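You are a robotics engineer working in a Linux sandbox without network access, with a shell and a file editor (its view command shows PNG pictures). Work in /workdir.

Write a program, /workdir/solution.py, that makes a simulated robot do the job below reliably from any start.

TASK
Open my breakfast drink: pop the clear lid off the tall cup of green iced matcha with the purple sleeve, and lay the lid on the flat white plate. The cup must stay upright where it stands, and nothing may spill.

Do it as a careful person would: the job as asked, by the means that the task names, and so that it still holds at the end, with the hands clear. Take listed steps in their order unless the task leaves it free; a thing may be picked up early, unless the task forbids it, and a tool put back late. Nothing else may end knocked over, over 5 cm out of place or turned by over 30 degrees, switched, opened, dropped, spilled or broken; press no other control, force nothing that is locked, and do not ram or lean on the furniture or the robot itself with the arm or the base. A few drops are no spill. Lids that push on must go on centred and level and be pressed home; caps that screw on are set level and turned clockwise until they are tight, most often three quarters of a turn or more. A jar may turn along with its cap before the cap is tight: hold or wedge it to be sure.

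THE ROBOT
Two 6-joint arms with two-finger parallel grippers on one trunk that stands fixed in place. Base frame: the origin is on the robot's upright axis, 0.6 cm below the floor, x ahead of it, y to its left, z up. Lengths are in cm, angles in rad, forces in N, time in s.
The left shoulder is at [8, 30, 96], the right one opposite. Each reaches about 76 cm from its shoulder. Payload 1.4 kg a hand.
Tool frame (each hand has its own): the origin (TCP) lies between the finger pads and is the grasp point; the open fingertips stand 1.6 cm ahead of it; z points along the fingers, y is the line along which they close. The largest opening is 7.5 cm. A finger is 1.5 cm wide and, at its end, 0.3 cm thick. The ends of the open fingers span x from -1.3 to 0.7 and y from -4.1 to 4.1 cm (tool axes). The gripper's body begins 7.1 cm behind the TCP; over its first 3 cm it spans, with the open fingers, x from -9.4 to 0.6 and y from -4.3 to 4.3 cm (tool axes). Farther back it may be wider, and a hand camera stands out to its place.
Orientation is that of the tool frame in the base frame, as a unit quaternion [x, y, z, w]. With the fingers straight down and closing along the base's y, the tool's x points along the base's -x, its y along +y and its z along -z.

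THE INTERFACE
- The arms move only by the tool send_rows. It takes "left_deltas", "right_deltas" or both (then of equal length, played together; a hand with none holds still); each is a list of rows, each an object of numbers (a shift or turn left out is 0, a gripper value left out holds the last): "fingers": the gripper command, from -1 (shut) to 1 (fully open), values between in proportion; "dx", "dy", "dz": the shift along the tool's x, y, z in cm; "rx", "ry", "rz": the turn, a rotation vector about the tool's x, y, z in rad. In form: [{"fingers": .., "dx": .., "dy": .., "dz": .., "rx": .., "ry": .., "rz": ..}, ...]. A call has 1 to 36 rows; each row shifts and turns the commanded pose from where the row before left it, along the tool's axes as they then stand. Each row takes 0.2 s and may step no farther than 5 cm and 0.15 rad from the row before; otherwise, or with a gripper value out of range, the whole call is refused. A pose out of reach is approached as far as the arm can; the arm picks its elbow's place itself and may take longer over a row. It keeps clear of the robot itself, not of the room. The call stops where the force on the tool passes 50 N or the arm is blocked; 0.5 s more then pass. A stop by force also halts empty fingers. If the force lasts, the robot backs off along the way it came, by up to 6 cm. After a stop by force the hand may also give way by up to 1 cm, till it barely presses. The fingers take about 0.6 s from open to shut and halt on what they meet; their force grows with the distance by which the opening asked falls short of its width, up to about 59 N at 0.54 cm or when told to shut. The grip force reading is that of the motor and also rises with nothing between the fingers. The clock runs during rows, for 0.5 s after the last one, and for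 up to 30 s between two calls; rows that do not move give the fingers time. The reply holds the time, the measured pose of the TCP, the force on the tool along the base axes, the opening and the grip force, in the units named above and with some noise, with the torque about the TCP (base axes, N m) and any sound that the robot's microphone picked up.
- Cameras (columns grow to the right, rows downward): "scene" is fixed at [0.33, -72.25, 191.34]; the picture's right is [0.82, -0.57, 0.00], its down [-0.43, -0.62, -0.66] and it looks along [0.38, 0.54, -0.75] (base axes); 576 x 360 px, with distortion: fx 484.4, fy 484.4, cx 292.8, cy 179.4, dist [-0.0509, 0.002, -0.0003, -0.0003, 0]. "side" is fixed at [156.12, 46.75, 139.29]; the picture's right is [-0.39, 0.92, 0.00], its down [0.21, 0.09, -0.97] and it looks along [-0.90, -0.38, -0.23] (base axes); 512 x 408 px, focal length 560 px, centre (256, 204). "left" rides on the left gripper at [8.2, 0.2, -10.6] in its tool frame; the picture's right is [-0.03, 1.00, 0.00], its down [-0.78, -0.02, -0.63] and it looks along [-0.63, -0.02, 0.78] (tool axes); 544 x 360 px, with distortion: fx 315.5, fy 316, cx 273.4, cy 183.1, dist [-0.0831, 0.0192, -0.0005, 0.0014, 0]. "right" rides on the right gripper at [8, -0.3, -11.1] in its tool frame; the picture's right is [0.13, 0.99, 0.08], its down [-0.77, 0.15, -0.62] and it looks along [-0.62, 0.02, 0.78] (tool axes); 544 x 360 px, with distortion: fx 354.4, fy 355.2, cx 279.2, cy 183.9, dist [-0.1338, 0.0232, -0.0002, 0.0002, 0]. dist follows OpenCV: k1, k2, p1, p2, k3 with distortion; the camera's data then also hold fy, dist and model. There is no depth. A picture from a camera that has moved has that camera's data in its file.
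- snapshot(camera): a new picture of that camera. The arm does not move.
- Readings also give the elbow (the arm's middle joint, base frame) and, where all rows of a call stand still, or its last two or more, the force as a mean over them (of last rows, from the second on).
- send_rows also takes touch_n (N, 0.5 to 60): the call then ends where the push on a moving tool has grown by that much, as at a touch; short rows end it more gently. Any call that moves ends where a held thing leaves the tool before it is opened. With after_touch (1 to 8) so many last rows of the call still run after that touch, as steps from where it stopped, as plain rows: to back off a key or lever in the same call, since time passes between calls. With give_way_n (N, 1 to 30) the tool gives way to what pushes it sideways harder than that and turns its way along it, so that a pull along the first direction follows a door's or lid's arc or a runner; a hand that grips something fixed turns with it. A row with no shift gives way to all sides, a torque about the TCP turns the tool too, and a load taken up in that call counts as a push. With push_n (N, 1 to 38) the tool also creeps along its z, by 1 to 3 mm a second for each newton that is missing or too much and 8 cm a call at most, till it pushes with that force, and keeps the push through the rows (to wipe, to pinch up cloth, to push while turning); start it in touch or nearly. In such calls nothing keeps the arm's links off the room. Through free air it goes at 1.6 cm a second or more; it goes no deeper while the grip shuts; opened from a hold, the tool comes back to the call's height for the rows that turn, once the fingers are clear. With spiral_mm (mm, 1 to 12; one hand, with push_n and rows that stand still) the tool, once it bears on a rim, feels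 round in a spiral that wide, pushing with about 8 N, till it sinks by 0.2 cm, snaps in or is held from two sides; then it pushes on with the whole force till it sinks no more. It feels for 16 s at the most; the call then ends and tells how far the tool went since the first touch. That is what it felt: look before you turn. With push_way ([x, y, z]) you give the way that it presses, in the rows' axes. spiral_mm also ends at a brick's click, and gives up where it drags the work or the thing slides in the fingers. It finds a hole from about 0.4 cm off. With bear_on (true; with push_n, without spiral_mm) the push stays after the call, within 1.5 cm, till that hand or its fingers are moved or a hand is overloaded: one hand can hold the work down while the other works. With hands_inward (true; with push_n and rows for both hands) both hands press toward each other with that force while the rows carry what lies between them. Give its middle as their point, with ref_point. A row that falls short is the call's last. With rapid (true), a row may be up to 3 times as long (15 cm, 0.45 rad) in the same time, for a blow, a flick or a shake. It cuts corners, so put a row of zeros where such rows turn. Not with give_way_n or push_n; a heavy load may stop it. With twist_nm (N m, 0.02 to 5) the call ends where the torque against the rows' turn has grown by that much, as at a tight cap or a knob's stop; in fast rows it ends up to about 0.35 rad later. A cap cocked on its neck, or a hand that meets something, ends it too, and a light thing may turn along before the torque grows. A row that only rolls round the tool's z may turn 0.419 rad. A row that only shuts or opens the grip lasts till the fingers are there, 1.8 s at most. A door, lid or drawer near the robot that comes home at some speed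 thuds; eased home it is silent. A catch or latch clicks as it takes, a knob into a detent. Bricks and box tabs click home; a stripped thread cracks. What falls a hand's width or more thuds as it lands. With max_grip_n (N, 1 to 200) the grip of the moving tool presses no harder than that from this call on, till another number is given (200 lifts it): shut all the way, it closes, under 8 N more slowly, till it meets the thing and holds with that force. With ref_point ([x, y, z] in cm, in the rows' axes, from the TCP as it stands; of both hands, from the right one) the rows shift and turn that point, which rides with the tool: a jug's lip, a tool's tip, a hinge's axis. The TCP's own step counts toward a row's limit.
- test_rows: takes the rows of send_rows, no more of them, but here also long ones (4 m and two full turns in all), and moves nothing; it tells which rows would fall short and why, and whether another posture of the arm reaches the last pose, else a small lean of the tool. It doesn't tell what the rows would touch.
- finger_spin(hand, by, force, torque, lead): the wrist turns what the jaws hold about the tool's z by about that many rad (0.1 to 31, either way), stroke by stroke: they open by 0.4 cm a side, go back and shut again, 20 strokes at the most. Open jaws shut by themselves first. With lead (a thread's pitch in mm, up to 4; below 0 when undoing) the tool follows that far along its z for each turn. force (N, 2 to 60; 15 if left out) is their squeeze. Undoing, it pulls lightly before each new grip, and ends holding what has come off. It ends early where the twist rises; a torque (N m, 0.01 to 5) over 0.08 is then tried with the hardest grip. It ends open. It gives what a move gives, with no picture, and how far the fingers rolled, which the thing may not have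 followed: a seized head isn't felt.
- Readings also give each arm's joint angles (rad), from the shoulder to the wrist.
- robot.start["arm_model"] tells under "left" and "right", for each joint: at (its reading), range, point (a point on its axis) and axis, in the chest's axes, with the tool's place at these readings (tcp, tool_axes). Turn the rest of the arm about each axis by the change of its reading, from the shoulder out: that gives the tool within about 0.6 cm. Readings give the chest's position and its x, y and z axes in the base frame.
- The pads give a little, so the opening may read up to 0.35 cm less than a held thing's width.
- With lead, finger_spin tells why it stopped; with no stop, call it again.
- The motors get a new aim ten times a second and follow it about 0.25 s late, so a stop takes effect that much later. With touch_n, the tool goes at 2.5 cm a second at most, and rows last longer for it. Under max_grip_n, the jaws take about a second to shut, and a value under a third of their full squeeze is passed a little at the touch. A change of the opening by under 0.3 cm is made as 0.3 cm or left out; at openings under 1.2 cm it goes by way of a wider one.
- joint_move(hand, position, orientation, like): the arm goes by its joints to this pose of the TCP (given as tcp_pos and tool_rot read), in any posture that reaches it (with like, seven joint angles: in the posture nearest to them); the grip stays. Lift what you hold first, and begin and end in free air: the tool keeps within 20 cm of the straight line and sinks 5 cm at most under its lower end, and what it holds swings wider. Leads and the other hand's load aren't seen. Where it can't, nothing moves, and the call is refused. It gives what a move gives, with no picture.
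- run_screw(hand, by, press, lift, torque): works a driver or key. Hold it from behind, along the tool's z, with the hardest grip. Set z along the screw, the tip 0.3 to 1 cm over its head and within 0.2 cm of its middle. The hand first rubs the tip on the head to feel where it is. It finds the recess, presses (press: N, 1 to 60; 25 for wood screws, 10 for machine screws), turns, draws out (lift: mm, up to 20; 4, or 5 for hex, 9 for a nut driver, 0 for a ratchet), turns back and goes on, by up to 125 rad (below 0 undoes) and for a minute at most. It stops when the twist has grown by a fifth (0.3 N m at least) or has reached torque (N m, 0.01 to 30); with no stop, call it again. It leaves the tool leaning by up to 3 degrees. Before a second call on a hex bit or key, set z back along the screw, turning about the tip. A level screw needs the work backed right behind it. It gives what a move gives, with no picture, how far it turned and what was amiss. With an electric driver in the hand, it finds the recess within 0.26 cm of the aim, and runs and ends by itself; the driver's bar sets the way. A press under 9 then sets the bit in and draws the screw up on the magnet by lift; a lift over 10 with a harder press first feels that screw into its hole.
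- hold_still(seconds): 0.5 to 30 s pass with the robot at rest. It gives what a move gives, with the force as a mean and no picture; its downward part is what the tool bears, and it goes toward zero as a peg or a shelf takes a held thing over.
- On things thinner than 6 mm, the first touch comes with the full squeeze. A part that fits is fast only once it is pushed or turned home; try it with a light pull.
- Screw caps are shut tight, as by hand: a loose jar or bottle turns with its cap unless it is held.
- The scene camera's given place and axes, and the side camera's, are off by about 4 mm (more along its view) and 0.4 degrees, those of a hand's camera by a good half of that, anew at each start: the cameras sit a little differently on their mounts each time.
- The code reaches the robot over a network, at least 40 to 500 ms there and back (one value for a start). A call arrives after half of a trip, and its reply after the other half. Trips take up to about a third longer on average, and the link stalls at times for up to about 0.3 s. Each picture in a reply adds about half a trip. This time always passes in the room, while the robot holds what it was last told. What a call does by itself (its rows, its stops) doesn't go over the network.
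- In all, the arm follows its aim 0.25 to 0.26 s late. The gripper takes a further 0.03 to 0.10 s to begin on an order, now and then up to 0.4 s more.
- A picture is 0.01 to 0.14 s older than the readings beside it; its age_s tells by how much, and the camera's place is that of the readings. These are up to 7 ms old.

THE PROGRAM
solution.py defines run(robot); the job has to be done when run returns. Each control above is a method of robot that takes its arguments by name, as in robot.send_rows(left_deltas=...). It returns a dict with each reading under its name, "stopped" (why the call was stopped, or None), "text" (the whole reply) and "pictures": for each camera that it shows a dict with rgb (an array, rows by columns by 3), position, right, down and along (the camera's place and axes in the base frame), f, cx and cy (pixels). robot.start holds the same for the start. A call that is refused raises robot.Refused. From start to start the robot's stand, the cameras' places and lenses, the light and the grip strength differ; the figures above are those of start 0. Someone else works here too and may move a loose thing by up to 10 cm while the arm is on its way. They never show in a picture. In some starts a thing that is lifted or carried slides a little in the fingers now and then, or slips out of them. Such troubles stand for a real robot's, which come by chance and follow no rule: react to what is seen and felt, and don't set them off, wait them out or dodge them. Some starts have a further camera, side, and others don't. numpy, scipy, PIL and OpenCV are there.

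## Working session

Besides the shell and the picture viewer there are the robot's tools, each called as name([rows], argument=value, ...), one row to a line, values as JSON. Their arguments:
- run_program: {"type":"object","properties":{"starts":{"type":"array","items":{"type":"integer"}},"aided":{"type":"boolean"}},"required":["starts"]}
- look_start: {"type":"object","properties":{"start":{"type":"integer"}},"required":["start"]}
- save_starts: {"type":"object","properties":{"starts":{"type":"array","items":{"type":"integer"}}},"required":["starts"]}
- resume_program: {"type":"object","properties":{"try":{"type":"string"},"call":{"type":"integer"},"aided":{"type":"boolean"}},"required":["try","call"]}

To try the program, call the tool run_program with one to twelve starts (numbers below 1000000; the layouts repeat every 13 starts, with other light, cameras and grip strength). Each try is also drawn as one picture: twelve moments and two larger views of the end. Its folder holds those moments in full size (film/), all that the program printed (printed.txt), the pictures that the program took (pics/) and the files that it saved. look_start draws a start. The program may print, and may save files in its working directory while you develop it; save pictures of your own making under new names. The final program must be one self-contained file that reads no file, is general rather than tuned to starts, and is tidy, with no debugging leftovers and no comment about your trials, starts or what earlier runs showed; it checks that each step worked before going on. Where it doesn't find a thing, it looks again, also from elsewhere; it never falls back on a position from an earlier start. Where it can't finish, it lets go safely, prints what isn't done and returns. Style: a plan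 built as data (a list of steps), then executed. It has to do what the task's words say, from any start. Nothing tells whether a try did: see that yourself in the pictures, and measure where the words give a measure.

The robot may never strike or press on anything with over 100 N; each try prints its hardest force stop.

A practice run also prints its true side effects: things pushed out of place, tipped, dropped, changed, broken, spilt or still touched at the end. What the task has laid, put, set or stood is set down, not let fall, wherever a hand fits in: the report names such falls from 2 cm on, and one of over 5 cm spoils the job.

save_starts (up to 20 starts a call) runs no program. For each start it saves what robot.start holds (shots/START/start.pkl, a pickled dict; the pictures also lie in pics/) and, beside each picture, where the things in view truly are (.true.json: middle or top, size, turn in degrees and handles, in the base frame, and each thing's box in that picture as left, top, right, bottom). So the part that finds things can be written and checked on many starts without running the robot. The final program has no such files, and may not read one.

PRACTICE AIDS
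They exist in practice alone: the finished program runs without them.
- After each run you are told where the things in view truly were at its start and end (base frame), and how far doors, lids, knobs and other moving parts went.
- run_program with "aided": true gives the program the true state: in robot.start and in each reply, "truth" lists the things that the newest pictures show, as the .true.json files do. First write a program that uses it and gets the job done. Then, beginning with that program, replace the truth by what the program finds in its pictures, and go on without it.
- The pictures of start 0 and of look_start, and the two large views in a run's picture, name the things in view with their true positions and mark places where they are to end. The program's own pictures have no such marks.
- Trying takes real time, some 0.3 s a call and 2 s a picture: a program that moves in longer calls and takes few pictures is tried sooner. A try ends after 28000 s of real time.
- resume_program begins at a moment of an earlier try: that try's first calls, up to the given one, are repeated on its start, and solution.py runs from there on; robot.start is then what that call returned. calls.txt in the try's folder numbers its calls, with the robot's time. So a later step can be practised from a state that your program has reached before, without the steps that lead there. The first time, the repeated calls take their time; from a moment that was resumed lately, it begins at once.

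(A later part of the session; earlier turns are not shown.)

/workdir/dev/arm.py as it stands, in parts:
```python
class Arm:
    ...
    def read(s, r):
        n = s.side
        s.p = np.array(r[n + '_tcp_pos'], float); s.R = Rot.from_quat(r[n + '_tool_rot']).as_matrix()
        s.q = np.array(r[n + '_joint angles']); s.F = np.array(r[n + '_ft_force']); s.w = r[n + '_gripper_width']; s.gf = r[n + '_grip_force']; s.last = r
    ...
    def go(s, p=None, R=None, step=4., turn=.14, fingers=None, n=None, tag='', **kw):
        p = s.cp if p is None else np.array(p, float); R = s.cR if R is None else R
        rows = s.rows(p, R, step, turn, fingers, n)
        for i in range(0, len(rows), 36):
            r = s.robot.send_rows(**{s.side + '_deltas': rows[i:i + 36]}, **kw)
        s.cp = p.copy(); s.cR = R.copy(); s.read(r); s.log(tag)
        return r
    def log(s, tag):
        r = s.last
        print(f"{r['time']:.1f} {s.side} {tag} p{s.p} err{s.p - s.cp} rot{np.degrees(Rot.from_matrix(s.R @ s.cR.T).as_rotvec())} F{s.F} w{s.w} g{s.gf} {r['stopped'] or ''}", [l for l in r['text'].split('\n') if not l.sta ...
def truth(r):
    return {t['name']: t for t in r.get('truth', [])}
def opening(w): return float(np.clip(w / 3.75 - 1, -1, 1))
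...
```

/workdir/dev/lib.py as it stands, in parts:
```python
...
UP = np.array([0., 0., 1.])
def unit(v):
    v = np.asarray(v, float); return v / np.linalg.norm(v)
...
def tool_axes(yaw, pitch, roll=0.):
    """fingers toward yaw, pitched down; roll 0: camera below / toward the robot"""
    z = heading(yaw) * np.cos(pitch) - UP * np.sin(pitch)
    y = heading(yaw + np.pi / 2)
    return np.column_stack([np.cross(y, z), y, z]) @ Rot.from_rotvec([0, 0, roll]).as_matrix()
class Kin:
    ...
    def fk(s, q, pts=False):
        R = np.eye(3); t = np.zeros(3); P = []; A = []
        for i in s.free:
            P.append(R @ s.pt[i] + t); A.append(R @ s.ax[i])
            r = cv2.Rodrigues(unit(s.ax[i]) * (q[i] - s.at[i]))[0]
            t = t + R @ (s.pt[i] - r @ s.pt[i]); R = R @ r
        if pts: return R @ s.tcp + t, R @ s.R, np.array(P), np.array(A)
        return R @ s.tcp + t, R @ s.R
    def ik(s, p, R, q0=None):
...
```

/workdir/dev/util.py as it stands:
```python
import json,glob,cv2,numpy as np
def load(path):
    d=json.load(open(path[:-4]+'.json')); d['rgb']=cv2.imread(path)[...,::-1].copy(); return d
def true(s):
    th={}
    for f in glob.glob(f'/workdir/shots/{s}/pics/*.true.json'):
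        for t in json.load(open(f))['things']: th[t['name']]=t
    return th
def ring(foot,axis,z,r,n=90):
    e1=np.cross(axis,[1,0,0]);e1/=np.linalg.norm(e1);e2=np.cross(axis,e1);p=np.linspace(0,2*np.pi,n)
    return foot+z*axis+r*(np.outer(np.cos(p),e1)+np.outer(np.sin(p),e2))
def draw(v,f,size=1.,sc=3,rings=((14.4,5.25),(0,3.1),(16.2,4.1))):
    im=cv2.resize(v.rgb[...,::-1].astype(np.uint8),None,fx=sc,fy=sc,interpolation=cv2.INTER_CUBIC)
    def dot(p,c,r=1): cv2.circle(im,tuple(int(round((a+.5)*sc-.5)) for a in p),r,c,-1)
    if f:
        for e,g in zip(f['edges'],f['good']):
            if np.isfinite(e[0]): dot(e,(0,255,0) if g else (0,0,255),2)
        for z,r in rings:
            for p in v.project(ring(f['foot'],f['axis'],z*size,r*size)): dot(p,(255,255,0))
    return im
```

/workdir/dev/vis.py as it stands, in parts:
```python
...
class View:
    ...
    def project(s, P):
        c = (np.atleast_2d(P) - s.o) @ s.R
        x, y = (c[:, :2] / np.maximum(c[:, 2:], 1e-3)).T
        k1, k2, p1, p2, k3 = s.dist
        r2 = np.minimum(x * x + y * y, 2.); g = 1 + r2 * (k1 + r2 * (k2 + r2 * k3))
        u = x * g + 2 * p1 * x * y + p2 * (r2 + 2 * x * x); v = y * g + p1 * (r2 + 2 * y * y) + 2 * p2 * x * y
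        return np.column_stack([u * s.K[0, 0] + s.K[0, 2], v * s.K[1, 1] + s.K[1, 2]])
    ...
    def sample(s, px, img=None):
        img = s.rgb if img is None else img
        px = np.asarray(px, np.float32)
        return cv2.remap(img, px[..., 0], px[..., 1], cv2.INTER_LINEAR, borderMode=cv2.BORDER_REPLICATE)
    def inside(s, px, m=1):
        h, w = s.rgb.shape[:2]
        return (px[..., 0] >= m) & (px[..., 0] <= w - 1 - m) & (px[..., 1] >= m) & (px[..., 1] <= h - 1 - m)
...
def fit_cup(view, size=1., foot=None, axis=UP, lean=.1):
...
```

View /workdir/v/a.png

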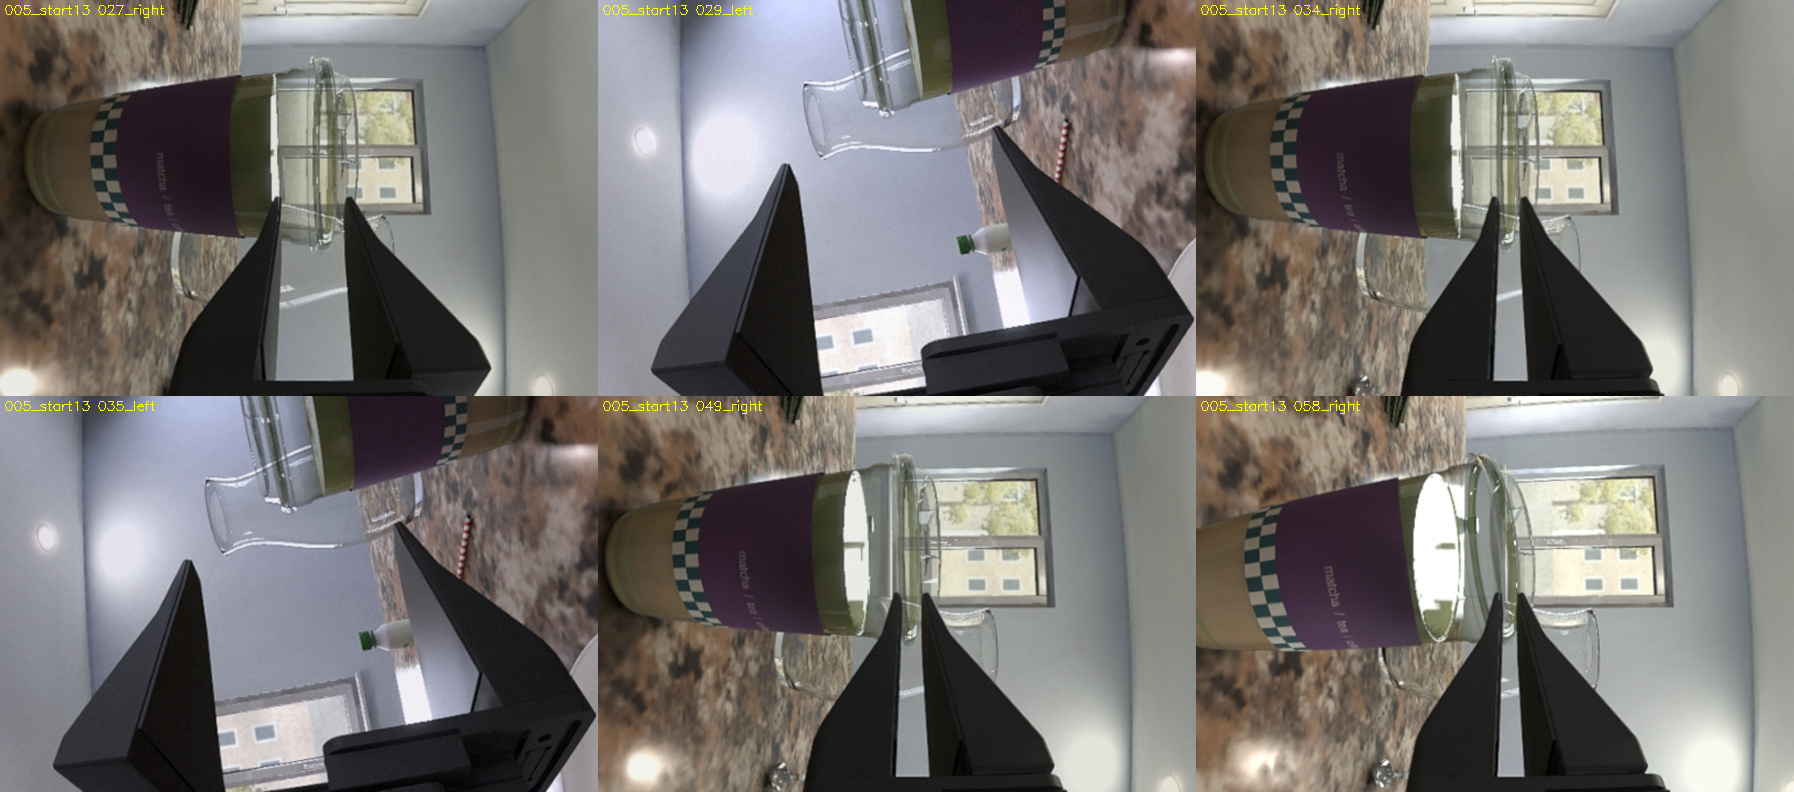

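```bash
cd /workdir/dev; cat > t6.py <<'E'
exec(open('lib.py').read())
st=pickle.load(open('../shots/13/start.pkl','rb')); K=Kin(st,'right')
import glob
L=pickle.load(open(glob.glob('../runs/005_start13/**/log.pkl',recursive=True)[0],'rb'))
D=[];T=[]
for e in L:
    if e['side']!='right': continue
    r=e['r']; q=np.array(r['right_joint angles']); qc,_=K.ik(e['cp'],e['cR'],q)
    p,R,P,A=K.fk(q,True); J=np.vstack([np.cross(A,p-P).T/100,A.T])
    tau=J.T@np.r_[r['right_ft_force'],r['right_torque']]
    D.append((q-qc)[K.free]);T.append(tau)
    if e['tag'] in('lift','close'): print(D[-1]*100,tau,p-r['right_tcp_pos'])
D=np.array(D);T=np.array(T)
for j in range(6): print(j,np.polyfit(D[:,j],T[:,j],1))
for s in range(20):
    st=pickle.load(open(f'../shots/{s}/start.pkl','rb')); o=[]
    for side in ['left','right']:
        pic=st['pictures'][side]; R=Rot.from_quat(st[side+'_tool_rot']).as_matrix(); o+=[(R.T@(pic['position']-st[side+'_tcp_pos'])).round(1),R.T@pic['along'],round(pic['f'])]
    if s<10: print(*o)
E
python3 t6.py
cat >> arm.py <<'E'
def mount(A):
    v = View(A.robot.start['pictures'][A.side]); A.co = A.R.T @ (v.o - A.p); A.cA = A.R.T @ v.R
def view_pose(A, target, yaw, pitch, roll, D, off=.18):
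    R = tool_axes(yaw, pitch, roll); ray = unit(A.cA[:, 2] - off * A.cA[:, 1])
    return target - R @ (D * ray + A.co), R
def path(A, poses, fingers=None, tag='', **kw):
    rows = []
    for p, R in poses:
        rows += A.rows(p, R, 4.9, .149, fingers); A.cp, A.cR = p, R
    for i in range(0, len(rows), 36):
        r = A.robot.send_rows(**{A.side + '_deltas': rows[i:i + 36]}, **kw)
    A.read(r); A.log(tag); return r
def swing(A, p, R, fingers=None, tag=''):
    q0, _ = A.kin.ik(A.cp, A.cR, A.q); q1, e = A.kin.ik(p, R, A.q)
    if e > .3: print('unreachable', tag, e); return False
    n = int(np.ceil(max(np.linalg.norm(p - A.cp) / 3.5, Rot.from_matrix(A.cR.T @ R).magnitude() / .125, 1)))
    path(A, [A.kin.fk(q0 + (q1 - q0) * i / n) for i in range(1, n + 1)], fingers, tag); return True
E
cat > e2.py <<'E'
def run(robot):
    T = truth(robot.start); out = []
    L, R = Arm(robot, 'left'), Arm(robot, 'right'); mount(L); mount(R)
    def snap(c, tag):
        r = robot.snapshot(camera=c); T.update(truth(r))
        out.append((c, tag, r, {k: v for k, v in (L if c == 'left' else R).last.items() if k != 'pictures'}))
    for A in (L, R):
        if A.p[2] < 100: A.go([A.p[0], A.p[1], 102], tag='up')
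        swing(A, np.array([40, 30 if A is L else -30, 120.]), tool_axes(0, 0.1))
        for w in (7.5, 0):
            A.go(fingers=opening(w)); snap(A.side, f'w{w}')
    snap('scene', 'scene')
    for A in (L, R):
        for dy, pitch, roll, D in [(0, 1., 0, 34), (0, .45, -1.57, 32), (0, .7, -.8, 30), (0, .7, .8, 30), (0, .45, 1.57, 32), (.4, .4, 1.57, 30), (-.4, .4, 1.57, 30), (0, .3, 1.57, 28), (0, .3, 1.57, 38)]:
            cup = np.array(T['iced matcha cup']['centre']) + UP
            a = np.arctan2(*(cup - A.kin.pt[0])[1::-1])
            if swing(A, *view_pose(A, cup, a + dy, pitch, roll, D), fingers=1): snap(A.side, 'cup')
        swing(A, np.array([40, 30 if A is L else -35, 120.]), tool_axes(0, 0.1))
        snap('scene', 'scene')
    pickle.dump((robot.start, out), open('views.pkl', 'wb'))
E
(cat lib.py vis.py arm.py e2.py; echo "Arm.log = lambda s, tag: (s.last['stopped'] or 'reach' in s.last['text']) and _log(s, tag)") > ../solution.py
```

```text
[-0.    0.86 -0.01 -1.14 -0.12  0.51] [-0.04  0.53  0.35  0.14  0.02 -0.06] [0.   0.05 0.02]
[ 0.    0.56 -0.51 -1.14 -0.31  0.72] [ 0.15  0.65  0.34  0.11  0.06 -0.05] [-0.02  0.08  0.04]
[-0.    1.41  0.58 -2.17 -0.12  0.31] [ 0.06  1.09  0.56  0.2   0.18 -0.12] [0.01 0.05 0.02]
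[-0.    1.97  0.91 -1.07 -0.02 -0.38] [ 0.2   2.04  1.34  0.51  0.06 -0.19] [-0.03  0.04  0.05]
[ 0.1   2.49  1.17  0.15  0.38 -0.68] [-0.24  2.13  1.54  0.56  0.1  -0.24] [-0.02  0.    0.  ]
[-0.    2.75  1.61  0.95  0.58 -1.08] [-0.02  2.15  1.49  0.55  0.13 -0.28] [-0.03 -0.    0.08]
[-0.    3.45  1.62  1.74  0.58 -1.18] [ 0.06  2.6   2.15  0.81 -0.02 -0.33] [-0.02  0.03  0.09]
[-0.    3.29  2.2   3.82  0.88 -1.38] [ 0.56  2.5   2.79  1.   -0.42 -0.34] [-0.04  0.06  0.07]
[-0.2   3.57  2.96  3.88  0.88 -1.38] [ 0.77 -0.29 -0.02 -0.09 -0.3  -0.06] [ 0.01 -0.02  0.03]
[-0.2   3.79  3.49  4.33  0.88 -1.38] [ 0.28  3.34  2.35  0.99  0.26 -0.28] [-0.02  0.    0.04]
[-0.2   3.84  3.5   5.57  0.88 -1.78] [-0.48  3.9   3.18  1.38  0.22 -0.26] [ 0.02 -0.03  0.03]
[-0.    4.03  4.18  6.8   0.88 -1.88] [ 0.63  3.68  3.28  1.36 -0.08 -0.35] [-0.03  0.08  0.04]
0 [-17.89   0.11]
1 [68.6  0.2]
2 [69.57  0.18]
3 [12.66  0.2 ]
4 [30.89 -0.17]
5 [10.48 -0.1 ]
[  8.1   0.2 -10.7] [-0.63 -0.02  0.78] 316 [  8.1  -0.5 -11.2] [-0.62  0.02  0.78] 354
[  8.5   0.6 -11.2] [-0.65 -0.08  0.75] 305 [  7.9  -0.9 -11. ] [-0.64  0.12  0.76] 312
[  7.8   1.1 -11. ] [-0.64 -0.08  0.77] 356 [  7.8  -0.5 -10.6] [-0.66  0.08  0.75] 301
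[  8.    0.4 -10.7] [-0.63 -0.09  0.77] 313 [  8.4  -0.9 -10.9] [-0.56  0.06  0.82] 320
[  7.8   0.9 -11.1] [-0.58 -0.07  0.81] 329 [  8.9  -1.2 -11.1] [-0.63  0.1   0.77] 302
[  8.5   1.1 -11.2] [-0.56 -0.04  0.83] 296 [  8.5  -0.9 -10.8] [-0.66  0.13  0.74] 292
[  8.1   1.1 -11. ] [-0.64 -0.03  0.77] 276 [  8.4  -1.  -11.1] [-0.61  0.06  0.79] 312
[  8.1   0.7 -11.1] [-0.64 -0.1   0.76] 328 [  7.8  -0.4 -10.8] [-0.55  0.06  0.83] 311
[  8.6   0.7 -11.1] [-0.59 -0.11  0.8 ] 276 [  7.9  -0.5 -10.7] [-0.63  0.09  0.77] 362
[  8.7   1.4 -11.3] [-0.64 -0.13  0.76] 277 [  7.9  -0.7 -10.9] [-0.67  0.07  0.74] 282
```

run_program(starts=[13,2,7,9,4,8], aided=true)

```text
start 13: the program ran to its end; ended at 68 s after 49 calls; force stops 0; side effects: none; picture: runs/006_start13/film.png
truly, at the start (base frame, cm): iced matcha cup middle [62.8, -18.2, 99.5], turned 86.0 degrees; cutlery drawer middle [57.8, -13.4, 74.7], slid to 0.0 (shut 0.0, open 38.0); side plate middle [57.5, 7.2, 92.9], turned 86.0 degrees; towel drawer middle [61.7, 43.5, 74.7], slid to 0.0 (shut 0.0, open 38.0); sip lid middle [62.8, -18.2, 107.3], turned 86.0 degrees
truly, at the end (base frame, cm): iced matcha cup middle [62.8, -18.2, 99.5], turned 86.0 degrees; sip lid middle [62.8, -18.2, 107.3], turned 86.0 degrees; side plate middle [57.5, 7.2, 92.9], turned 86.0 degrees; pudding lid middle [70.6, -43.8, 99.3], turned 101.0 degrees; cereal bowl middle [59.8, -58.4, 95.6], turned 82.0 degrees; chia pudding cup middle [70.6, -43.8, 95.7], turned 101.0 degrees
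truly, parts that move: cutlery drawer slides from 0 (shut) to 380 (open) mm: 0 at the start, 0 to 0 on the way, 0 at the end; towel drawer slides from 0 (shut) to 380 (open) mm: 0 at the start, 0 to 0 on the way, 0 at the end
unreachable  5.968596752206174
unreachable  5.479238604510383

start 2: the program ran to its end; ended at 76 s after 49 calls; force stops 0; side effects: none; picture: runs/006_start2/film.png
truly, at the start (base frame, cm): iced matcha cup middle [64.5, -21.2, 97.9], turned 84.0 degrees; fork middle [51.9, -32.6, 72.1], turned 174.0 degrees; fork middle [52.3, -28.7, 72.1], turned 174.0 degrees; fork middle [52.8, -24.8, 72.1], turned 174.0 degrees; cutlery tray middle [53.4, -18.9, 72.4], turned 84.0 degrees; towel drawer middle [66.0, 39.4, 73.5], slid to 0.0 (shut 0.0, open 37.3); spoon middle [54.2, -11.6, 71.9], turned 174.0 degrees; side plate middle [60.4, 4.0, 91.4], turned 84.0 degrees; cutlery drawer middle [56.4, -15.8, 73.5], slid to 3.39 (shut 0.0, open 37.3); spoon middle [54.8, -6.3, 71.9], turned 174.0 degrees; sip lid middle [64.5, -21.2, 105.5], turned 84.0 degrees; white rose middle [83.2, 18.8, 93.3], turned 50.0 degrees; white rose middle [82.2, 25.9, 92.1], turned 96.0 degrees; chia pudding cup middle [71.0, -46.6, 94.1], turned 99.0 degrees; pudding lid middle [71.0, -46.6, 97.7], turned 99.0 degrees
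truly, at the end (base frame, cm): iced matcha cup middle [64.5, -21.2, 97.9], turned 84.0 degrees; sip lid middle [64.5, -21.2, 105.5], turned 84.0 degrees; pudding lid middle [71.0, -46.6, 97.7], turned 99.0 degrees; side plate middle [60.4, 4.0, 91.4], turned 84.0 degrees; chia pudding cup middle [71.0, -46.6, 94.1], turned 99.0 degrees
truly, parts that move: towel drawer slides from 0 (shut) to 373 (open) mm: 0 at the start, 0 to 0 on the way, 0 at the end; cutlery drawer slides from 0 (shut) to 373 (open) mm: 33.9 at the start, 33.9 to 33.9 on the way, 33.9 at the end
1.5 left up p[ 40.22  30.03 101.09] err[ 0.29 -0.04 -0.91] rot[-0.   -1.49 -0.12] F[-7.6  0.4 -5.6] w7.5 g0.0  ['left hand out of reach, approached as far as the arm can: row 4 (row 4: joint 4 at its end (1 is at the shoulder); short by 0.8 cm and 0.0 rad)']
unreachable  6.8871042412459795
unreachable  0.5239464920426907

start 7: the program ran to its end; ended at 63 s after 49 calls; force stops 0; side effects: none; picture: runs/006_start7/film.png
truly, at the start (base frame, cm): iced matcha cup middle [55.8, -17.3, 96.7], turned 85.0 degrees; side plate middle [50.9, 7.5, 90.4], turned 85.0 degrees; cereal bowl middle [54.1, -59.3, 92.5], turned 118.0 degrees; pudding lid middle [63.0, -42.4, 96.5], turned 100.0 degrees; chia pudding cup middle [63.0, -42.4, 93.0], turned 100.0 degrees; towel drawer middle [55.4, 42.8, 72.5], slid to 0.0 (shut 0.0, open 37.0); sip lid middle [55.8, -17.3, 104.3], turned 85.0 degrees; white rose middle [73.1, 23.0, 92.3], turned 51.0 degrees; white rose middle [71.8, 30.0, 91.0], turned 98.0 degrees
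truly, at the end (base frame, cm): iced matcha cup middle [55.8, -17.3, 96.7], turned 85.0 degrees; sip lid middle [55.8, -17.3, 104.3], turned 85.0 degrees; pudding lid middle [63.0, -42.4, 96.5], turned 100.0 degrees; chia pudding cup middle [63.0, -42.4, 93.0], turned 100.0 degrees; side plate middle [50.9, 7.5, 90.4], turned 85.0 degrees; cereal bowl middle [54.1, -59.3, 92.5], turned 118.0 degrees; glass vase middle [70.4, -19.6, 101.3], turned 49.0 degrees; white rose middle [73.1, 23.0, 92.3], turned 51.0 degrees; white rose middle [71.8, 30.0, 91.0], turned 98.0 degrees; white rose middle [74.4, 26.8, 91.0], turned 95.0 degrees
truly, parts that move: towel drawer slides from 0 (shut) to 370 (open) mm: 0 at the start, 0 to 0 on the way, 0 at the end; cutlery drawer slides from 0 (shut) to 370 (open) mm: 0 at the start, 0 to 0 on the way, 0 at the end
unreachable  1.3235349104187992

start 9: the program ran to its end; ended at 55 s after 49 calls; force stops 0; side effects: none; picture: runs/006_start9/film.png
truly, at the start (base frame, cm): iced matcha cup middle [62.1, -0.2, 101.1], turned 96.0 degrees; side plate middle [52.1, 24.5, 94.4], turned 96.0 degrees; spoon middle [45.8, 11.8, 73.9], turned -174.0 degrees; spoon middle [46.4, 6.4, 73.9], turned -174.0 degrees; cereal bowl middle [64.2, -48.1, 96.6], turned 74.0 degrees; cutlery drawer middle [49.5, 3.0, 75.5], slid to 6.71 (shut 0.0, open 39.0); spoon middle [47.0, 1.1, 73.9], turned -174.0 degrees; sip lid middle [62.2, -0.2, 109.1], turned 96.0 degrees
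truly, at the end (base frame, cm): iced matcha cup middle [62.1, -0.2, 101.1], turned 96.0 degrees; side plate middle [52.1, 24.5, 94.4], turned 96.0 degrees; cereal bowl middle [64.2, -48.1, 96.6], turned 74.0 degrees; sip lid middle [62.2, -0.2, 109.1], turned 96.0 degrees; pudding lid middle [74.8, -24.6, 100.8], turned 111.0 degrees; chia pudding cup middle [74.8, -24.6, 97.1], turned 111.0 degrees
truly, parts that move: cutlery drawer slides from 0 (shut) to 390 (open) mm: 67.1 at the start, 67.1 to 67.1 on the way, 67.1 at the end
unreachable  3.9875978750984213

start 4: the program ran to its end; ended at 60 s after 49 calls; force stops 0; side effects: none; picture: runs/006_start4/film.png
truly, at the start (base frame, cm): iced matcha cup middle [67.1, -5.5, 101.1], turned 90.0 degrees; fork middle [55.4, -18.2, 74.3], turned -180.0 degrees; fork middle [55.4, -14.3, 74.3], turned -180.0 degrees; fork middle [55.4, -10.4, 74.3], turned -180.0 degrees; side plate middle [59.8, 20.0, 94.5], turned 90.0 degrees; spoon middle [55.3, 8.1, 74.1], turned -180.0 degrees; spoon middle [55.4, -2.6, 74.1], turned -180.0 degrees; cutlery tray middle [55.4, -4.6, 74.4], turned 90.0 degrees; spoon middle [55.3, 2.7, 74.1], turned -180.0 degrees; cutlery drawer middle [58.1, -1.0, 75.7], slid to 3.55 (shut 0.0, open 38.9); towel drawer middle [61.3, 57.4, 75.7], slid to 0.0 (shut 0.0, open 38.9); cereal bowl middle [66.1, -49.1, 96.8], turned 54.0 degrees
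truly, at the end (base frame, cm): iced matcha cup middle [67.1, -5.5, 101.1], turned 90.0 degrees; side plate middle [59.8, 20.0, 94.5], turned 90.0 degrees; cereal bowl middle [66.1, -49.1, 96.8], turned 54.0 degrees; pudding lid middle [77.0, -31.0, 100.9], turned 105.0 degrees; sip lid middle [67.1, -5.5, 109.1], turned 90.0 degrees; chia pudding cup middle [77.0, -31.0, 97.2], turned 105.0 degrees
truly, parts that move: cutlery drawer slides from 0 (shut) to 389 (open) mm: 35.5 at the start, 35.5 to 35.5 on the way, 35.5 at the end; towel drawer slides from 0 (shut) to 389 (open) mm: 0 at the start, 0 to 0 on the way, 0 at the end
unreachable  6.477402553397381
unreachable  2.6005253919019555

start 8: the program ran to its end; ended at 57 s after 49 calls; force stops 0; side effects: none; picture: runs/006_start8/film.png
truly, at the start (base frame, cm): iced matcha cup middle [59.9, -9.9, 100.5], turned 94.0 degrees; side plate middle [51.0, 15.0, 93.9], turned 94.0 degrees; towel drawer middle [50.2, 52.3, 75.1], slid to 0.0 (shut 0.0, open 38.8); cereal bowl middle [63.8, -58.0, 96.1], turned 138.0 degrees; white rose middle [71.6, 34.5, 95.6], turned 65.0 degrees
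truly, at the end (base frame, cm): iced matcha cup middle [59.9, -9.9, 100.5], turned 94.0 degrees; sip lid middle [59.9, -9.9, 108.4], turned 94.0 degrees; side plate middle [51.0, 15.0, 93.9], turned 94.0 degrees; pudding lid middle [71.3, -34.7, 100.3], turned 109.0 degrees; chia pudding cup middle [71.3, -34.7, 96.6], turned 109.0 degrees; cereal bowl middle [63.8, -58.0, 96.1], turned 138.0 degrees; white rose middle [71.6, 34.5, 95.6], turned 65.0 degrees; glass vase middle [76.0, -15.4, 105.7], turned 65.0 degrees
truly, parts that move: towel drawer slides from 0 (shut) to 388 (open) mm: 0 at the start, 0 to 0 on the way, 0 at the end; cutlery drawer slides from 0 (shut) to 388 (open) mm: 0 at the start, 0 to 0 on the way, 0 at the end
unreachable  3.9323647077934725
```

```bash
cd /workdir/dev; cat > t7.py <<'E'
exec(open('lib.py').read()); exec(open('vis.py').read())
from util import *
rows=[]
for s in [13,2,7,9,4,8]:
    st,out=pickle.load(open(glob.glob(f'../runs/006_start{s}/**/views.pkl',recursive=True)[0],'rb'))
    rows.append(np.hstack([r['pictures'][c]['rgb'][90:290,60:490,::-1] for c,tag,r,_ in out if tag[0]=='w']))
print({k:v for k,v in out[0][2].items() if k not in('pictures','truth')})
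cv2.imwrite('../v/a.png',np.vstack(rows))
E
python3 t7.py
```

```text
{'stopped': None, 'text': 'taken', 'taken': ''}
```

View /workdir/v/a.png

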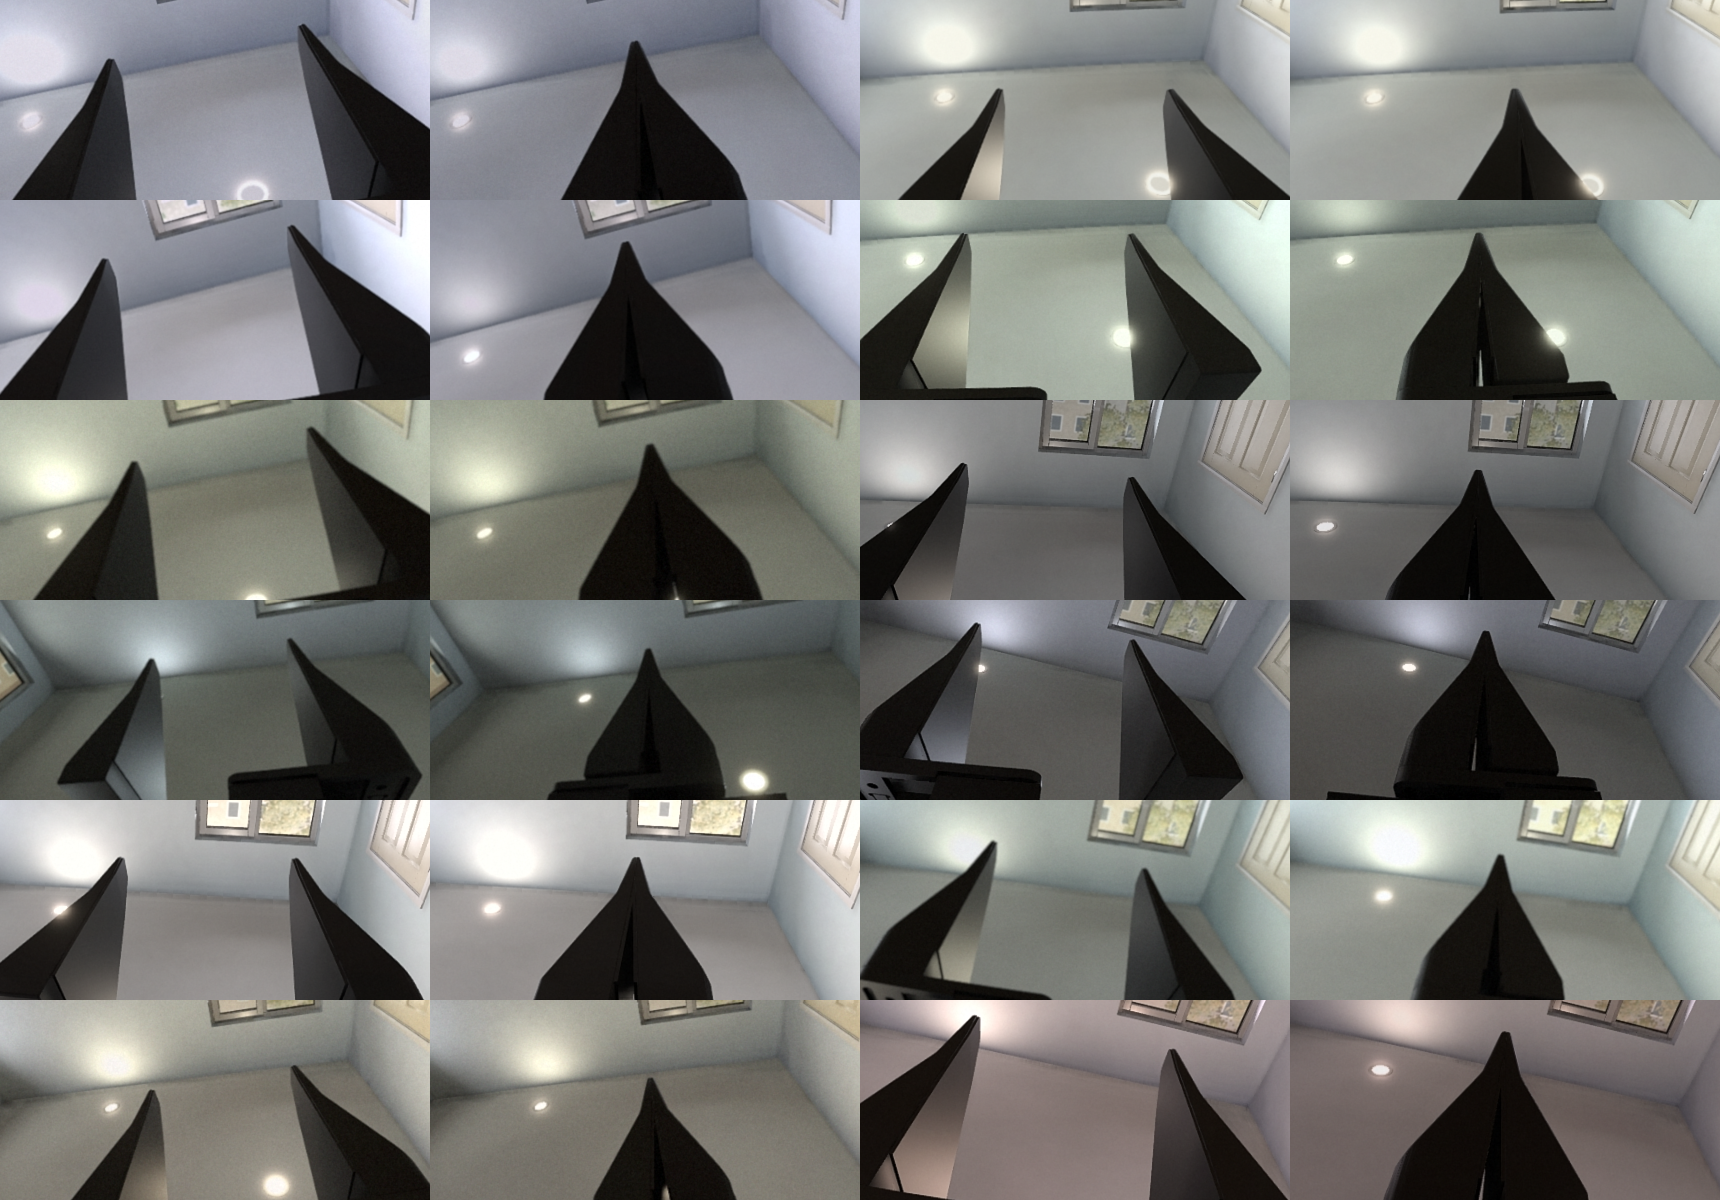

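```bash
cd /workdir/dev; cat >> vis.py <<'E'
TIP = np.array([.5, 4.15, 1.6])
def fingertips(opened, shut, place, axes):
    """Where the camera truly sits in the tool frame, from the outlines of the open fingertips."""
    step = .02; dy = np.arange(-2, 2, step); zs = np.arange(-1, 3.2, step)
    seen = []
    for sign in (-1, 1):
        Y, Z = np.meshgrid(sign * (TIP[1] + dy), zs)
        P = np.column_stack([np.full(Y.size, TIP[0]), Y.ravel(), Z.ravel()])
        px = opened.project(opened.o + (P - place) @ axes @ opened.R.T).reshape(*Y.shape, 2)
        ratio = cv2.GaussianBlur((opened.sample(px).mean(2) + 2) / (shut.sample(px).mean(2) + 2), (0, 0), 1)
        back, dark = np.median(ratio[zs > 2.4]), np.percentile(ratio, 3)
        if dark > .7 * back: return None
        n, lab, st, _ = cv2.connectedComponentsWithStats((ratio < (back + dark) / 2).astype(np.uint8))
        m = lab == 1 + st[1:, 4].argmax()
        top = np.flatnonzero(m.sum(1) >= 6).max()
        rows = m[max(0, top - 50):top - 10]
        outer = dy[len(dy) - 1 - rows[:, ::-1].argmax(1)].mean()
        seen.append([TIP[0], sign * (TIP[1] + outer), zs[top]])
    seen = np.array(seen)
    k = 2 * TIP[1] / (seen[1, 1] - seen[0, 1])
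    return TIP * [1, 0, 1] + k * (place - seen.mean(0)), seen
E
cat > t8.py <<'E'
exec(open('lib.py').read()); exec(open('vis.py').read())
from util import *
S=[];DATA={}
for s in [13,2,7,9,4,8]:
    st,out=pickle.load(open(glob.glob(f'../runs/006_start{s}/**/views.pkl',recursive=True)[0],'rb'))
    DATA[s]=dict(st=st)
    for side in ['left','right']:
        o=[(r,l) for c,tag,r,l in out if c==side]
        co=[];cA=[]
        for r,l in o:
            v=View(r['pictures'][side]); R=Rot.from_quat(l[side+'_tool_rot']).as_matrix(); co.append(R.T@(v.o-l[side+'_tcp_pos'])); cA.append(R.T@v.R)
        v=View(st['pictures'][side]); R=Rot.from_quat(st[side+'_tool_rot']).as_matrix(); c0=R.T@(v.o-st[side+'_tcp_pos']); A0=R.T@v.R
        p,seen=fingertips(View(o[0][0]['pictures'][side]),View(o[1][0]['pictures'][side]),c0,A0)
        print(s,side,p-c0,seen[:,1:].ravel(),'mount',np.median(co,0)-c0,np.std(co,0),np.degrees(Rot.from_matrix(np.array(cA)@A0.T).as_rotvec()).mean(0)); S.append(p-c0)
        V=[]
        for r,l in o[2:]:
            v=View(r['pictures'][side]); R=v.R@A0.T; tp=v.o-R@c0; v.o=tp+R@p
            f=fit_cup(v)
            if f: V.append(dict(p=tp,R=R,q=np.array(l[side+'_joint angles']),mid=R.T@(f['mid']-v.o),axis=R.T@f['axis'],cam=p,seen=f['seen']))
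        DATA[s][side]=V
print(np.mean(S,0),np.std(S,0))
pickle.dump(DATA,open('views_fit.pkl','wb'))
E
python3 t8.py
cat > t9.py <<'E'
exec(open('lib.py').read()); exec(open('vis.py').read())
from util import *
DATA=pickle.load(open('views_fit.pkl','rb'))
for s,d in DATA.items():
    c=true(s)['iced matcha cup']; z=c['foot_top_z']; size=(c['size'][2]/15+(z[1]-z[0])/15+c['size'][0]/9.5+c['size'][1]/9.27)/4; mid=np.r_[c['centre'][:2],z[0]+8.23*size]
    for side in ['left','right']:
        K=Kin(d['st'],side); V=[v for v in d[side] if v['seen'].min()>.3]
        for v in V: v['q']=K.ik(v['p'],v['R'],v['q'])[0]
        def res(x,free):
            dq=np.zeros(7); dq[K.free]=x[:6]; o=[]
            for v in V:
                p,R=K.fk(v['q']+dq); o+=[(p+R@(v['cam']+x[6]*v['mid'])-mid-x[7:10])/.15,(R@v['axis'])[:2]/.01]
            return np.r_[np.concatenate(o),x[:6]/.04,(x[6]-size)/(.1 if free else .002),x[7:10]/(1.5 if free else .05)]
        a=least_squares(res,np.r_[np.zeros(6),1,0,0,0],args=(0,)); b=least_squares(res,a.x,args=(1,))
        r=a.fun[:5*len(V)].reshape(-1,5)*[.15,.15,.15,.573,.573]
        print(s,side,len(V),'dq',np.degrees(a.x[:6]).round(1),'rms',np.sqrt((r**2).mean(0)),'free: size err %.3f'%(b.x[6]-size),b.x[7:])
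E
python3 t9.py
```

```text
13 left [ 0.06 -0.1   0.24] [-4.01  1.28  4.23  1.26] mount [ 0.01 -0.04  0.02] [0.03 0.07 0.03] [ 0.02 -0.01 -0.06]
13 right [-0.17  0.24  0.48] [-4.46  1.4   4.02  1.38] mount [-0.   -0.04 -0.01] [0.02 0.02 0.02] [-0.02  0.03 -0.02]
2 left [ 0.19  0.   -0.14] [-4.02  1.44  4.07  1.38] mount [ 0.   -0.    0.02] [0.06 0.02 0.04] [ 0.09 -0.12 -0.05]
2 right [ 0.05  0.31 -0.04] [-4.43  1.56  3.82  1.56] mount [ 0.02 -0.03  0.01] [0.02 0.02 0.02] [-0.01 -0.13  0.01]
7 left [-0.17  0.07  0.33] [-4.33  1.52  4.16  1.58] mount [0.01 0.03 0.01] [0.03 0.04 0.04] [-0.01 -0.02  0.05]
7 right [-0.01  0.29 -0.01] [-4.45  1.62  3.86  1.64] mount [0.02 0.02 0.04] [0.04 0.02 0.02] [ 0.04 -0.03  0.07]
9 left [ 0.12 -0.09 -0.27] [-3.98  1.68  4.2   1.7 ] mount [ 0.01 -0.01  0.05] [0.02 0.02 0.02] [-0.03 -0.01 -0.02]
9 right [-0.08  0.25  0.07] [-4.44  1.72  3.96  1.62] mount [ 0.02  0.   -0.01] [0.02 0.02 0.02] [ 0.01  0.03 -0.05]
4 left [-0.09 -0.13 -0.06] [-4.08  1.8   4.32  1.82] mount [-0.04 -0.02  0.01] [0.02 0.01 0.04] [-0.11 -0.02 -0.02]
4 right [ 0.09  0.22 -0.09] [-4.34  1.54  3.87  1.56] mount [-0.02  0.03 -0.01] [0.03 0.02 0.02] [0.   0.07 0.07]
8 left [0.14 0.08 0.16] [-4.15  1.22  4.01  1.24] mount [-0.   -0.01  0.  ] [0.01 0.03 0.02] [-0.03 -0.01  0.02]
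8 right [-0.08  0.06  0.09] [-4.25  1.64  4.14  1.66] mount [-0.   -0.03 -0.03] [0.02 0.03 0.01] [-0.09 -0.01 -0.  ]
[0.   0.1  0.06] [0.12 0.15 0.2 ]
13 left 8 dq [-2.3  0.5 -0.8  1.4 -5.2 -1.9] rms [0.3  0.41 0.3  0.98 3.17] free: size err -0.012 [-0.31 -0.51  0.62]
13 right 8 dq [ 0.4 -5.7  4.3 -5.4 -0.4  0.7] rms [0.28 0.41 0.49 0.37 0.3 ] free: size err -0.014 [2.52 0.39 0.17]
2 left 7 dq [-0.3  2.1 -2.   3.6 -0.1 -3.4] rms [0.24 0.14 0.08 0.28 0.47] free: size err -0.008 [-0.67  0.47  0.5 ]
2 right 8 dq [ 0.8 -4.   3.8 -4.4  0.9 -0.3] rms [0.19 0.35 0.26 0.54 0.78] free: size err -0.007 [ 1.89  0.12 -0.18]
7 left 8 dq [-0.7 -1.   1.1  1.1 -0.9  1.1] rms [0.33 0.18 0.15 0.91 0.61] free: size err -0.027 [-0.11 -0.08  0.76]
7 right 9 dq [-1.   0.9 -0.9  2.  -2.9 -1.5] rms [0.12 0.1  0.16 0.49 0.34] free: size err -0.005 [-0.76  0.13 -0.06]
9 left 8 dq [ 0.4 -0.4  0.3  1.1  0.7 -3.2] rms [0.15 0.1  0.14 0.55 0.28] free: size err -0.012 [-0.09  0.2   0.09]
9 right 9 dq [ 0.7  0.9 -0.6  1.   1.6 -5.7] rms [0.1  0.13 0.14 0.38 0.36] free: size err -0.002 [-0.48 -0.47 -0.23]
4 left 8 dq [-0.1 -0.2  0.6  0.6 -0.   2.8] rms [0.16 0.06 0.12 0.43 0.42] free: size err -0.007 [-0.   -0.02  0.37]
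4 right 8 dq [-1.4  2.1 -2.   4.2 -1.9  0.7] rms [0.1  0.16 0.2  0.55 0.48] free: size err -0.017 [-1.39 -0.12  0.35]
8 left 8 dq [ 1.7 -2.8  2.5 -2.6  2.4  2.1] rms [0.18 0.14 0.28 0.51 0.46] free: size err -0.008 [ 1.19 -0.3  -0.  ]
8 right 9 dq [-0.2  0.2 -0.   0.4 -1.  -2.1] rms [0.07 0.09 0.08 0.38 0.25] free: size err 0.000 [-0.08  0.02 -0.32]
```

```bash
cd /workdir/dev; cat > t9.py <<'E'
exec(open('lib.py').read()); exec(open('vis.py').read())
from util import *
import sys
DATA=pickle.load(open('views_fit.pkl','rb'))
for s,d in DATA.items():
    c=true(s)['iced matcha cup']; z=c['foot_top_z']; size=(c['size'][2]/15+(z[1]-z[0])/15+c['size'][0]/9.5+c['size'][1]/9.27)/4; mid=np.r_[c['centre'][:2],z[0]+8.23*size]
    for side in ['left','right']:
        K=Kin(d['st'],side); V=[v for v in d[side] if v['seen'].min()>.3]
        for v in V: v['q']=K.ik(v['p'],v['R'],v['q'])[0]
        def res(x,sig):
            dq=np.zeros(7); dq[K.free]=x[:6]; o=[]
            for v in V:
                p,R=K.fk(v['q']+dq); o+=[(p+R@(x[10:13]+v['cam']+(size+x[6])*v['mid'])-mid-x[7:10])/.15,(R@v['axis'])[:2]/.01]
            return np.r_[np.concatenate(o),x/sig]
        txt=f'{s} {side}'
        for sig in ([.002,.02,.02],[.002,3,.02],[.002,.02,3],[.1,3,3]):
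            a=least_squares(res,np.zeros(13),args=(np.r_[[.05]*6,sig[0],[sig[1]]*3,[sig[2]]*3],),loss='soft_l1',f_scale=2)
            r=a.fun[:5*len(V)].reshape(-1,5)*[.15,.15,.15,.573,.573]
            txt+=f' | {np.abs(r[:,:3]).mean():.2f} {np.abs(r[:,3:]).mean():.2f}'
            if sig==[.002,3,.02]: txt+=f' {np.degrees(a.x[:6]).round(1)} {a.x[7:10].round(1)}'; keep=r
        print(txt,round(a.x[6],3))
        if s==13: print(np.c_[keep,[v['seen'] for v in V]])
E
python3 t9.py
```

```text
13 left | 0.20 0.93 | 0.19 0.94 [-1.7  0.8 -1.1  1.3 -2.3 -1. ] [0.9 0.5 0.1] | 0.19 0.94 | 0.19 0.95 -0.018
[[ 0.05 -0.19  0.06  0.33  0.35  0.96  0.96  0.88  0.88]
 [ 0.03  0.15 -0.03  0.5   0.52  1.    1.    0.92  1.  ]
 [ 0.08  0.15  0.05  0.78 -0.22  1.    0.88  0.92  1.  ]
 [ 0.05  0.19  0.16 -0.19  0.2   0.96  0.96  0.92  0.96]
 [ 0.08  0.03 -0.1   0.4   0.23  0.96  0.88  0.92  0.96]
 [-0.19 -1.54 -1.17 -0.45 -9.67  0.67  0.54  0.58  0.83]
 [-0.03 -0.01  0.12 -0.27 -0.26  1.    1.    0.92  1.  ]
 [-0.11  0.    0.05 -0.36 -0.22  1.    1.    0.92  1.  ]]
13 right | 0.26 0.26 | 0.07 0.24 [ 0.2  0.1 -0.7 -6.  -0.2  0.9] [ 3.1  0.3 -0. ] | 0.17 0.24 | 0.03 0.24 -0.014
[[-0.01  0.27  0.09  0.03  0.34  1.    0.88  0.83  0.83]
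 [-0.1   0.15  0.15 -0.47  0.03  1.    0.92  0.83  0.88]
 [-0.03 -0.09  0.06 -0.24  0.08  1.    0.92  0.88  0.88]
 [ 0.1  -0.13 -0.1   0.32 -0.04  0.96  0.88  0.83  0.79]
 [ 0.02 -0.04 -0.12 -0.14  0.09  1.    0.92  0.88  0.88]
 [-0.02 -0.04 -0.07  0.54 -0.72  0.96  0.79  0.92  0.88]
 [ 0.   -0.06  0.04  0.05 -0.06  0.96  0.96  0.88  0.92]
 [ 0.05  0.01 -0.03  0.52 -0.11  1.    0.92  0.88  0.92]]
2 left | 0.13 0.30 | 0.11 0.30 [-0.2  0.9 -0.5  3.5 -0.1 -3.4] [-0.6  0.2  0.2] | 0.11 0.32 | 0.10 0.31 -0.025
2 right | 0.18 0.59 | 0.08 0.59 [ 0.2  0.1  0.  -4.6  0.5 -0.3] [ 2.3  0.  -0.2] | 0.13 0.59 | 0.07 0.59 -0.013
7 left | 0.15 0.54 | 0.15 0.53 [-0.4  0.8 -1.6  1.8 -1.1  1.2] [ 0.5 -1.   0.2] | 0.14 0.54 | 0.10 0.53 -0.054
7 right | 0.10 0.34 | 0.08 0.34 [-0.4 -0.1 -0.1  2.  -2.9 -1.5] [-0.7  0.4 -0.1] | 0.09 0.34 | 0.06 0.34 0.0
9 left | 0.11 0.36 | 0.11 0.36 [ 0.2  0.2 -0.2  1.   0.7 -3.2] [ 0.4  0.  -0.1] | 0.09 0.36 | 0.08 0.36 -0.039
9 right | 0.10 0.29 | 0.07 0.25 [ 0.3  0.1  0.7  0.8  1.6 -5.8] [-0.3 -0.6 -0.3] | 0.08 0.27 | 0.06 0.24 -0.005
4 left | 0.08 0.28 | 0.09 0.30 [-0.   0.  -0.1  0.8 -0.   2.8] [ 0.1 -0.2  0.2] | 0.08 0.28 | 0.08 0.30 -0.039
4 right | 0.14 0.36 | 0.10 0.36 [-0.8  0.5 -0.5  4.4 -2.   0.7] [-1.   0.4  0.2] | 0.12 0.37 | 0.06 0.36 -0.019
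8 left | 0.16 0.36 | 0.11 0.36 [ 0.9 -0.  -0.1 -2.8  2.4  2.1] [ 1.7 -0.2 -0.2] | 0.12 0.36 | 0.10 0.36 -0.018
8 right | 0.06 0.25 | 0.06 0.24 [-0.1  0.2  0.4  0.1 -1.1 -2.2] [-0.1  0.1 -0.3] | 0.07 0.25 | 0.06 0.24 -0.003
```

```bash
cd /workdir/dev; cat > t10.py <<'E'
exec(open('lib.py').read()); exec(open('vis.py').read())
from util import *
ims=[]
for s,side,sg in [(4,'left',-1),(13,'left',1)]:
    st,out=pickle.load(open(glob.glob(f'../runs/006_start{s}/**/views.pkl',recursive=True)[0],'rb'))
    o=[(r,l) for c,tag,r,l in out if c==side]
    v=View(st['pictures'][side]); R=Rot.from_quat(st[side+'_tool_rot']).as_matrix(); c0=R.T@(v.o-st[side+'_tcp_pos']); A0=R.T@v.R
    v=View(o[0][0]['pictures'][side]); p,_=fingertips(v,View(o[1][0]['pictures'][side]),c0,A0); v.o=p; v.R=A0
    Z,X=np.meshgrid(np.arange(-9,3,.02),np.arange(-10,2,.02))
    px=v.project(np.c_[X.ravel(),np.full(X.size,sg*3.75),Z.ravel()]).reshape(*X.shape,2)
    im=(v.sample(px)*v.inside(px)[...,None])[...,::-1].astype(np.uint8).copy()
    im[::50]=(0,120,0); im[:,::50]=(0,120,0); cv2.circle(im,(450,500),4,(0,0,255),-1); ims.append(im)
a=cv2.imread('../runs/003_start13/pics/053_side.png')[60:210,105:255]; ims.append(cv2.resize((255*(a/255)**.6).astype(np.uint8),(600,600),interpolation=cv2.INTER_CUBIC))
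cv2.imwrite('../v/a.png',np.hstack(ims))
E
python3 t10.py
```

```text
(no output)
```

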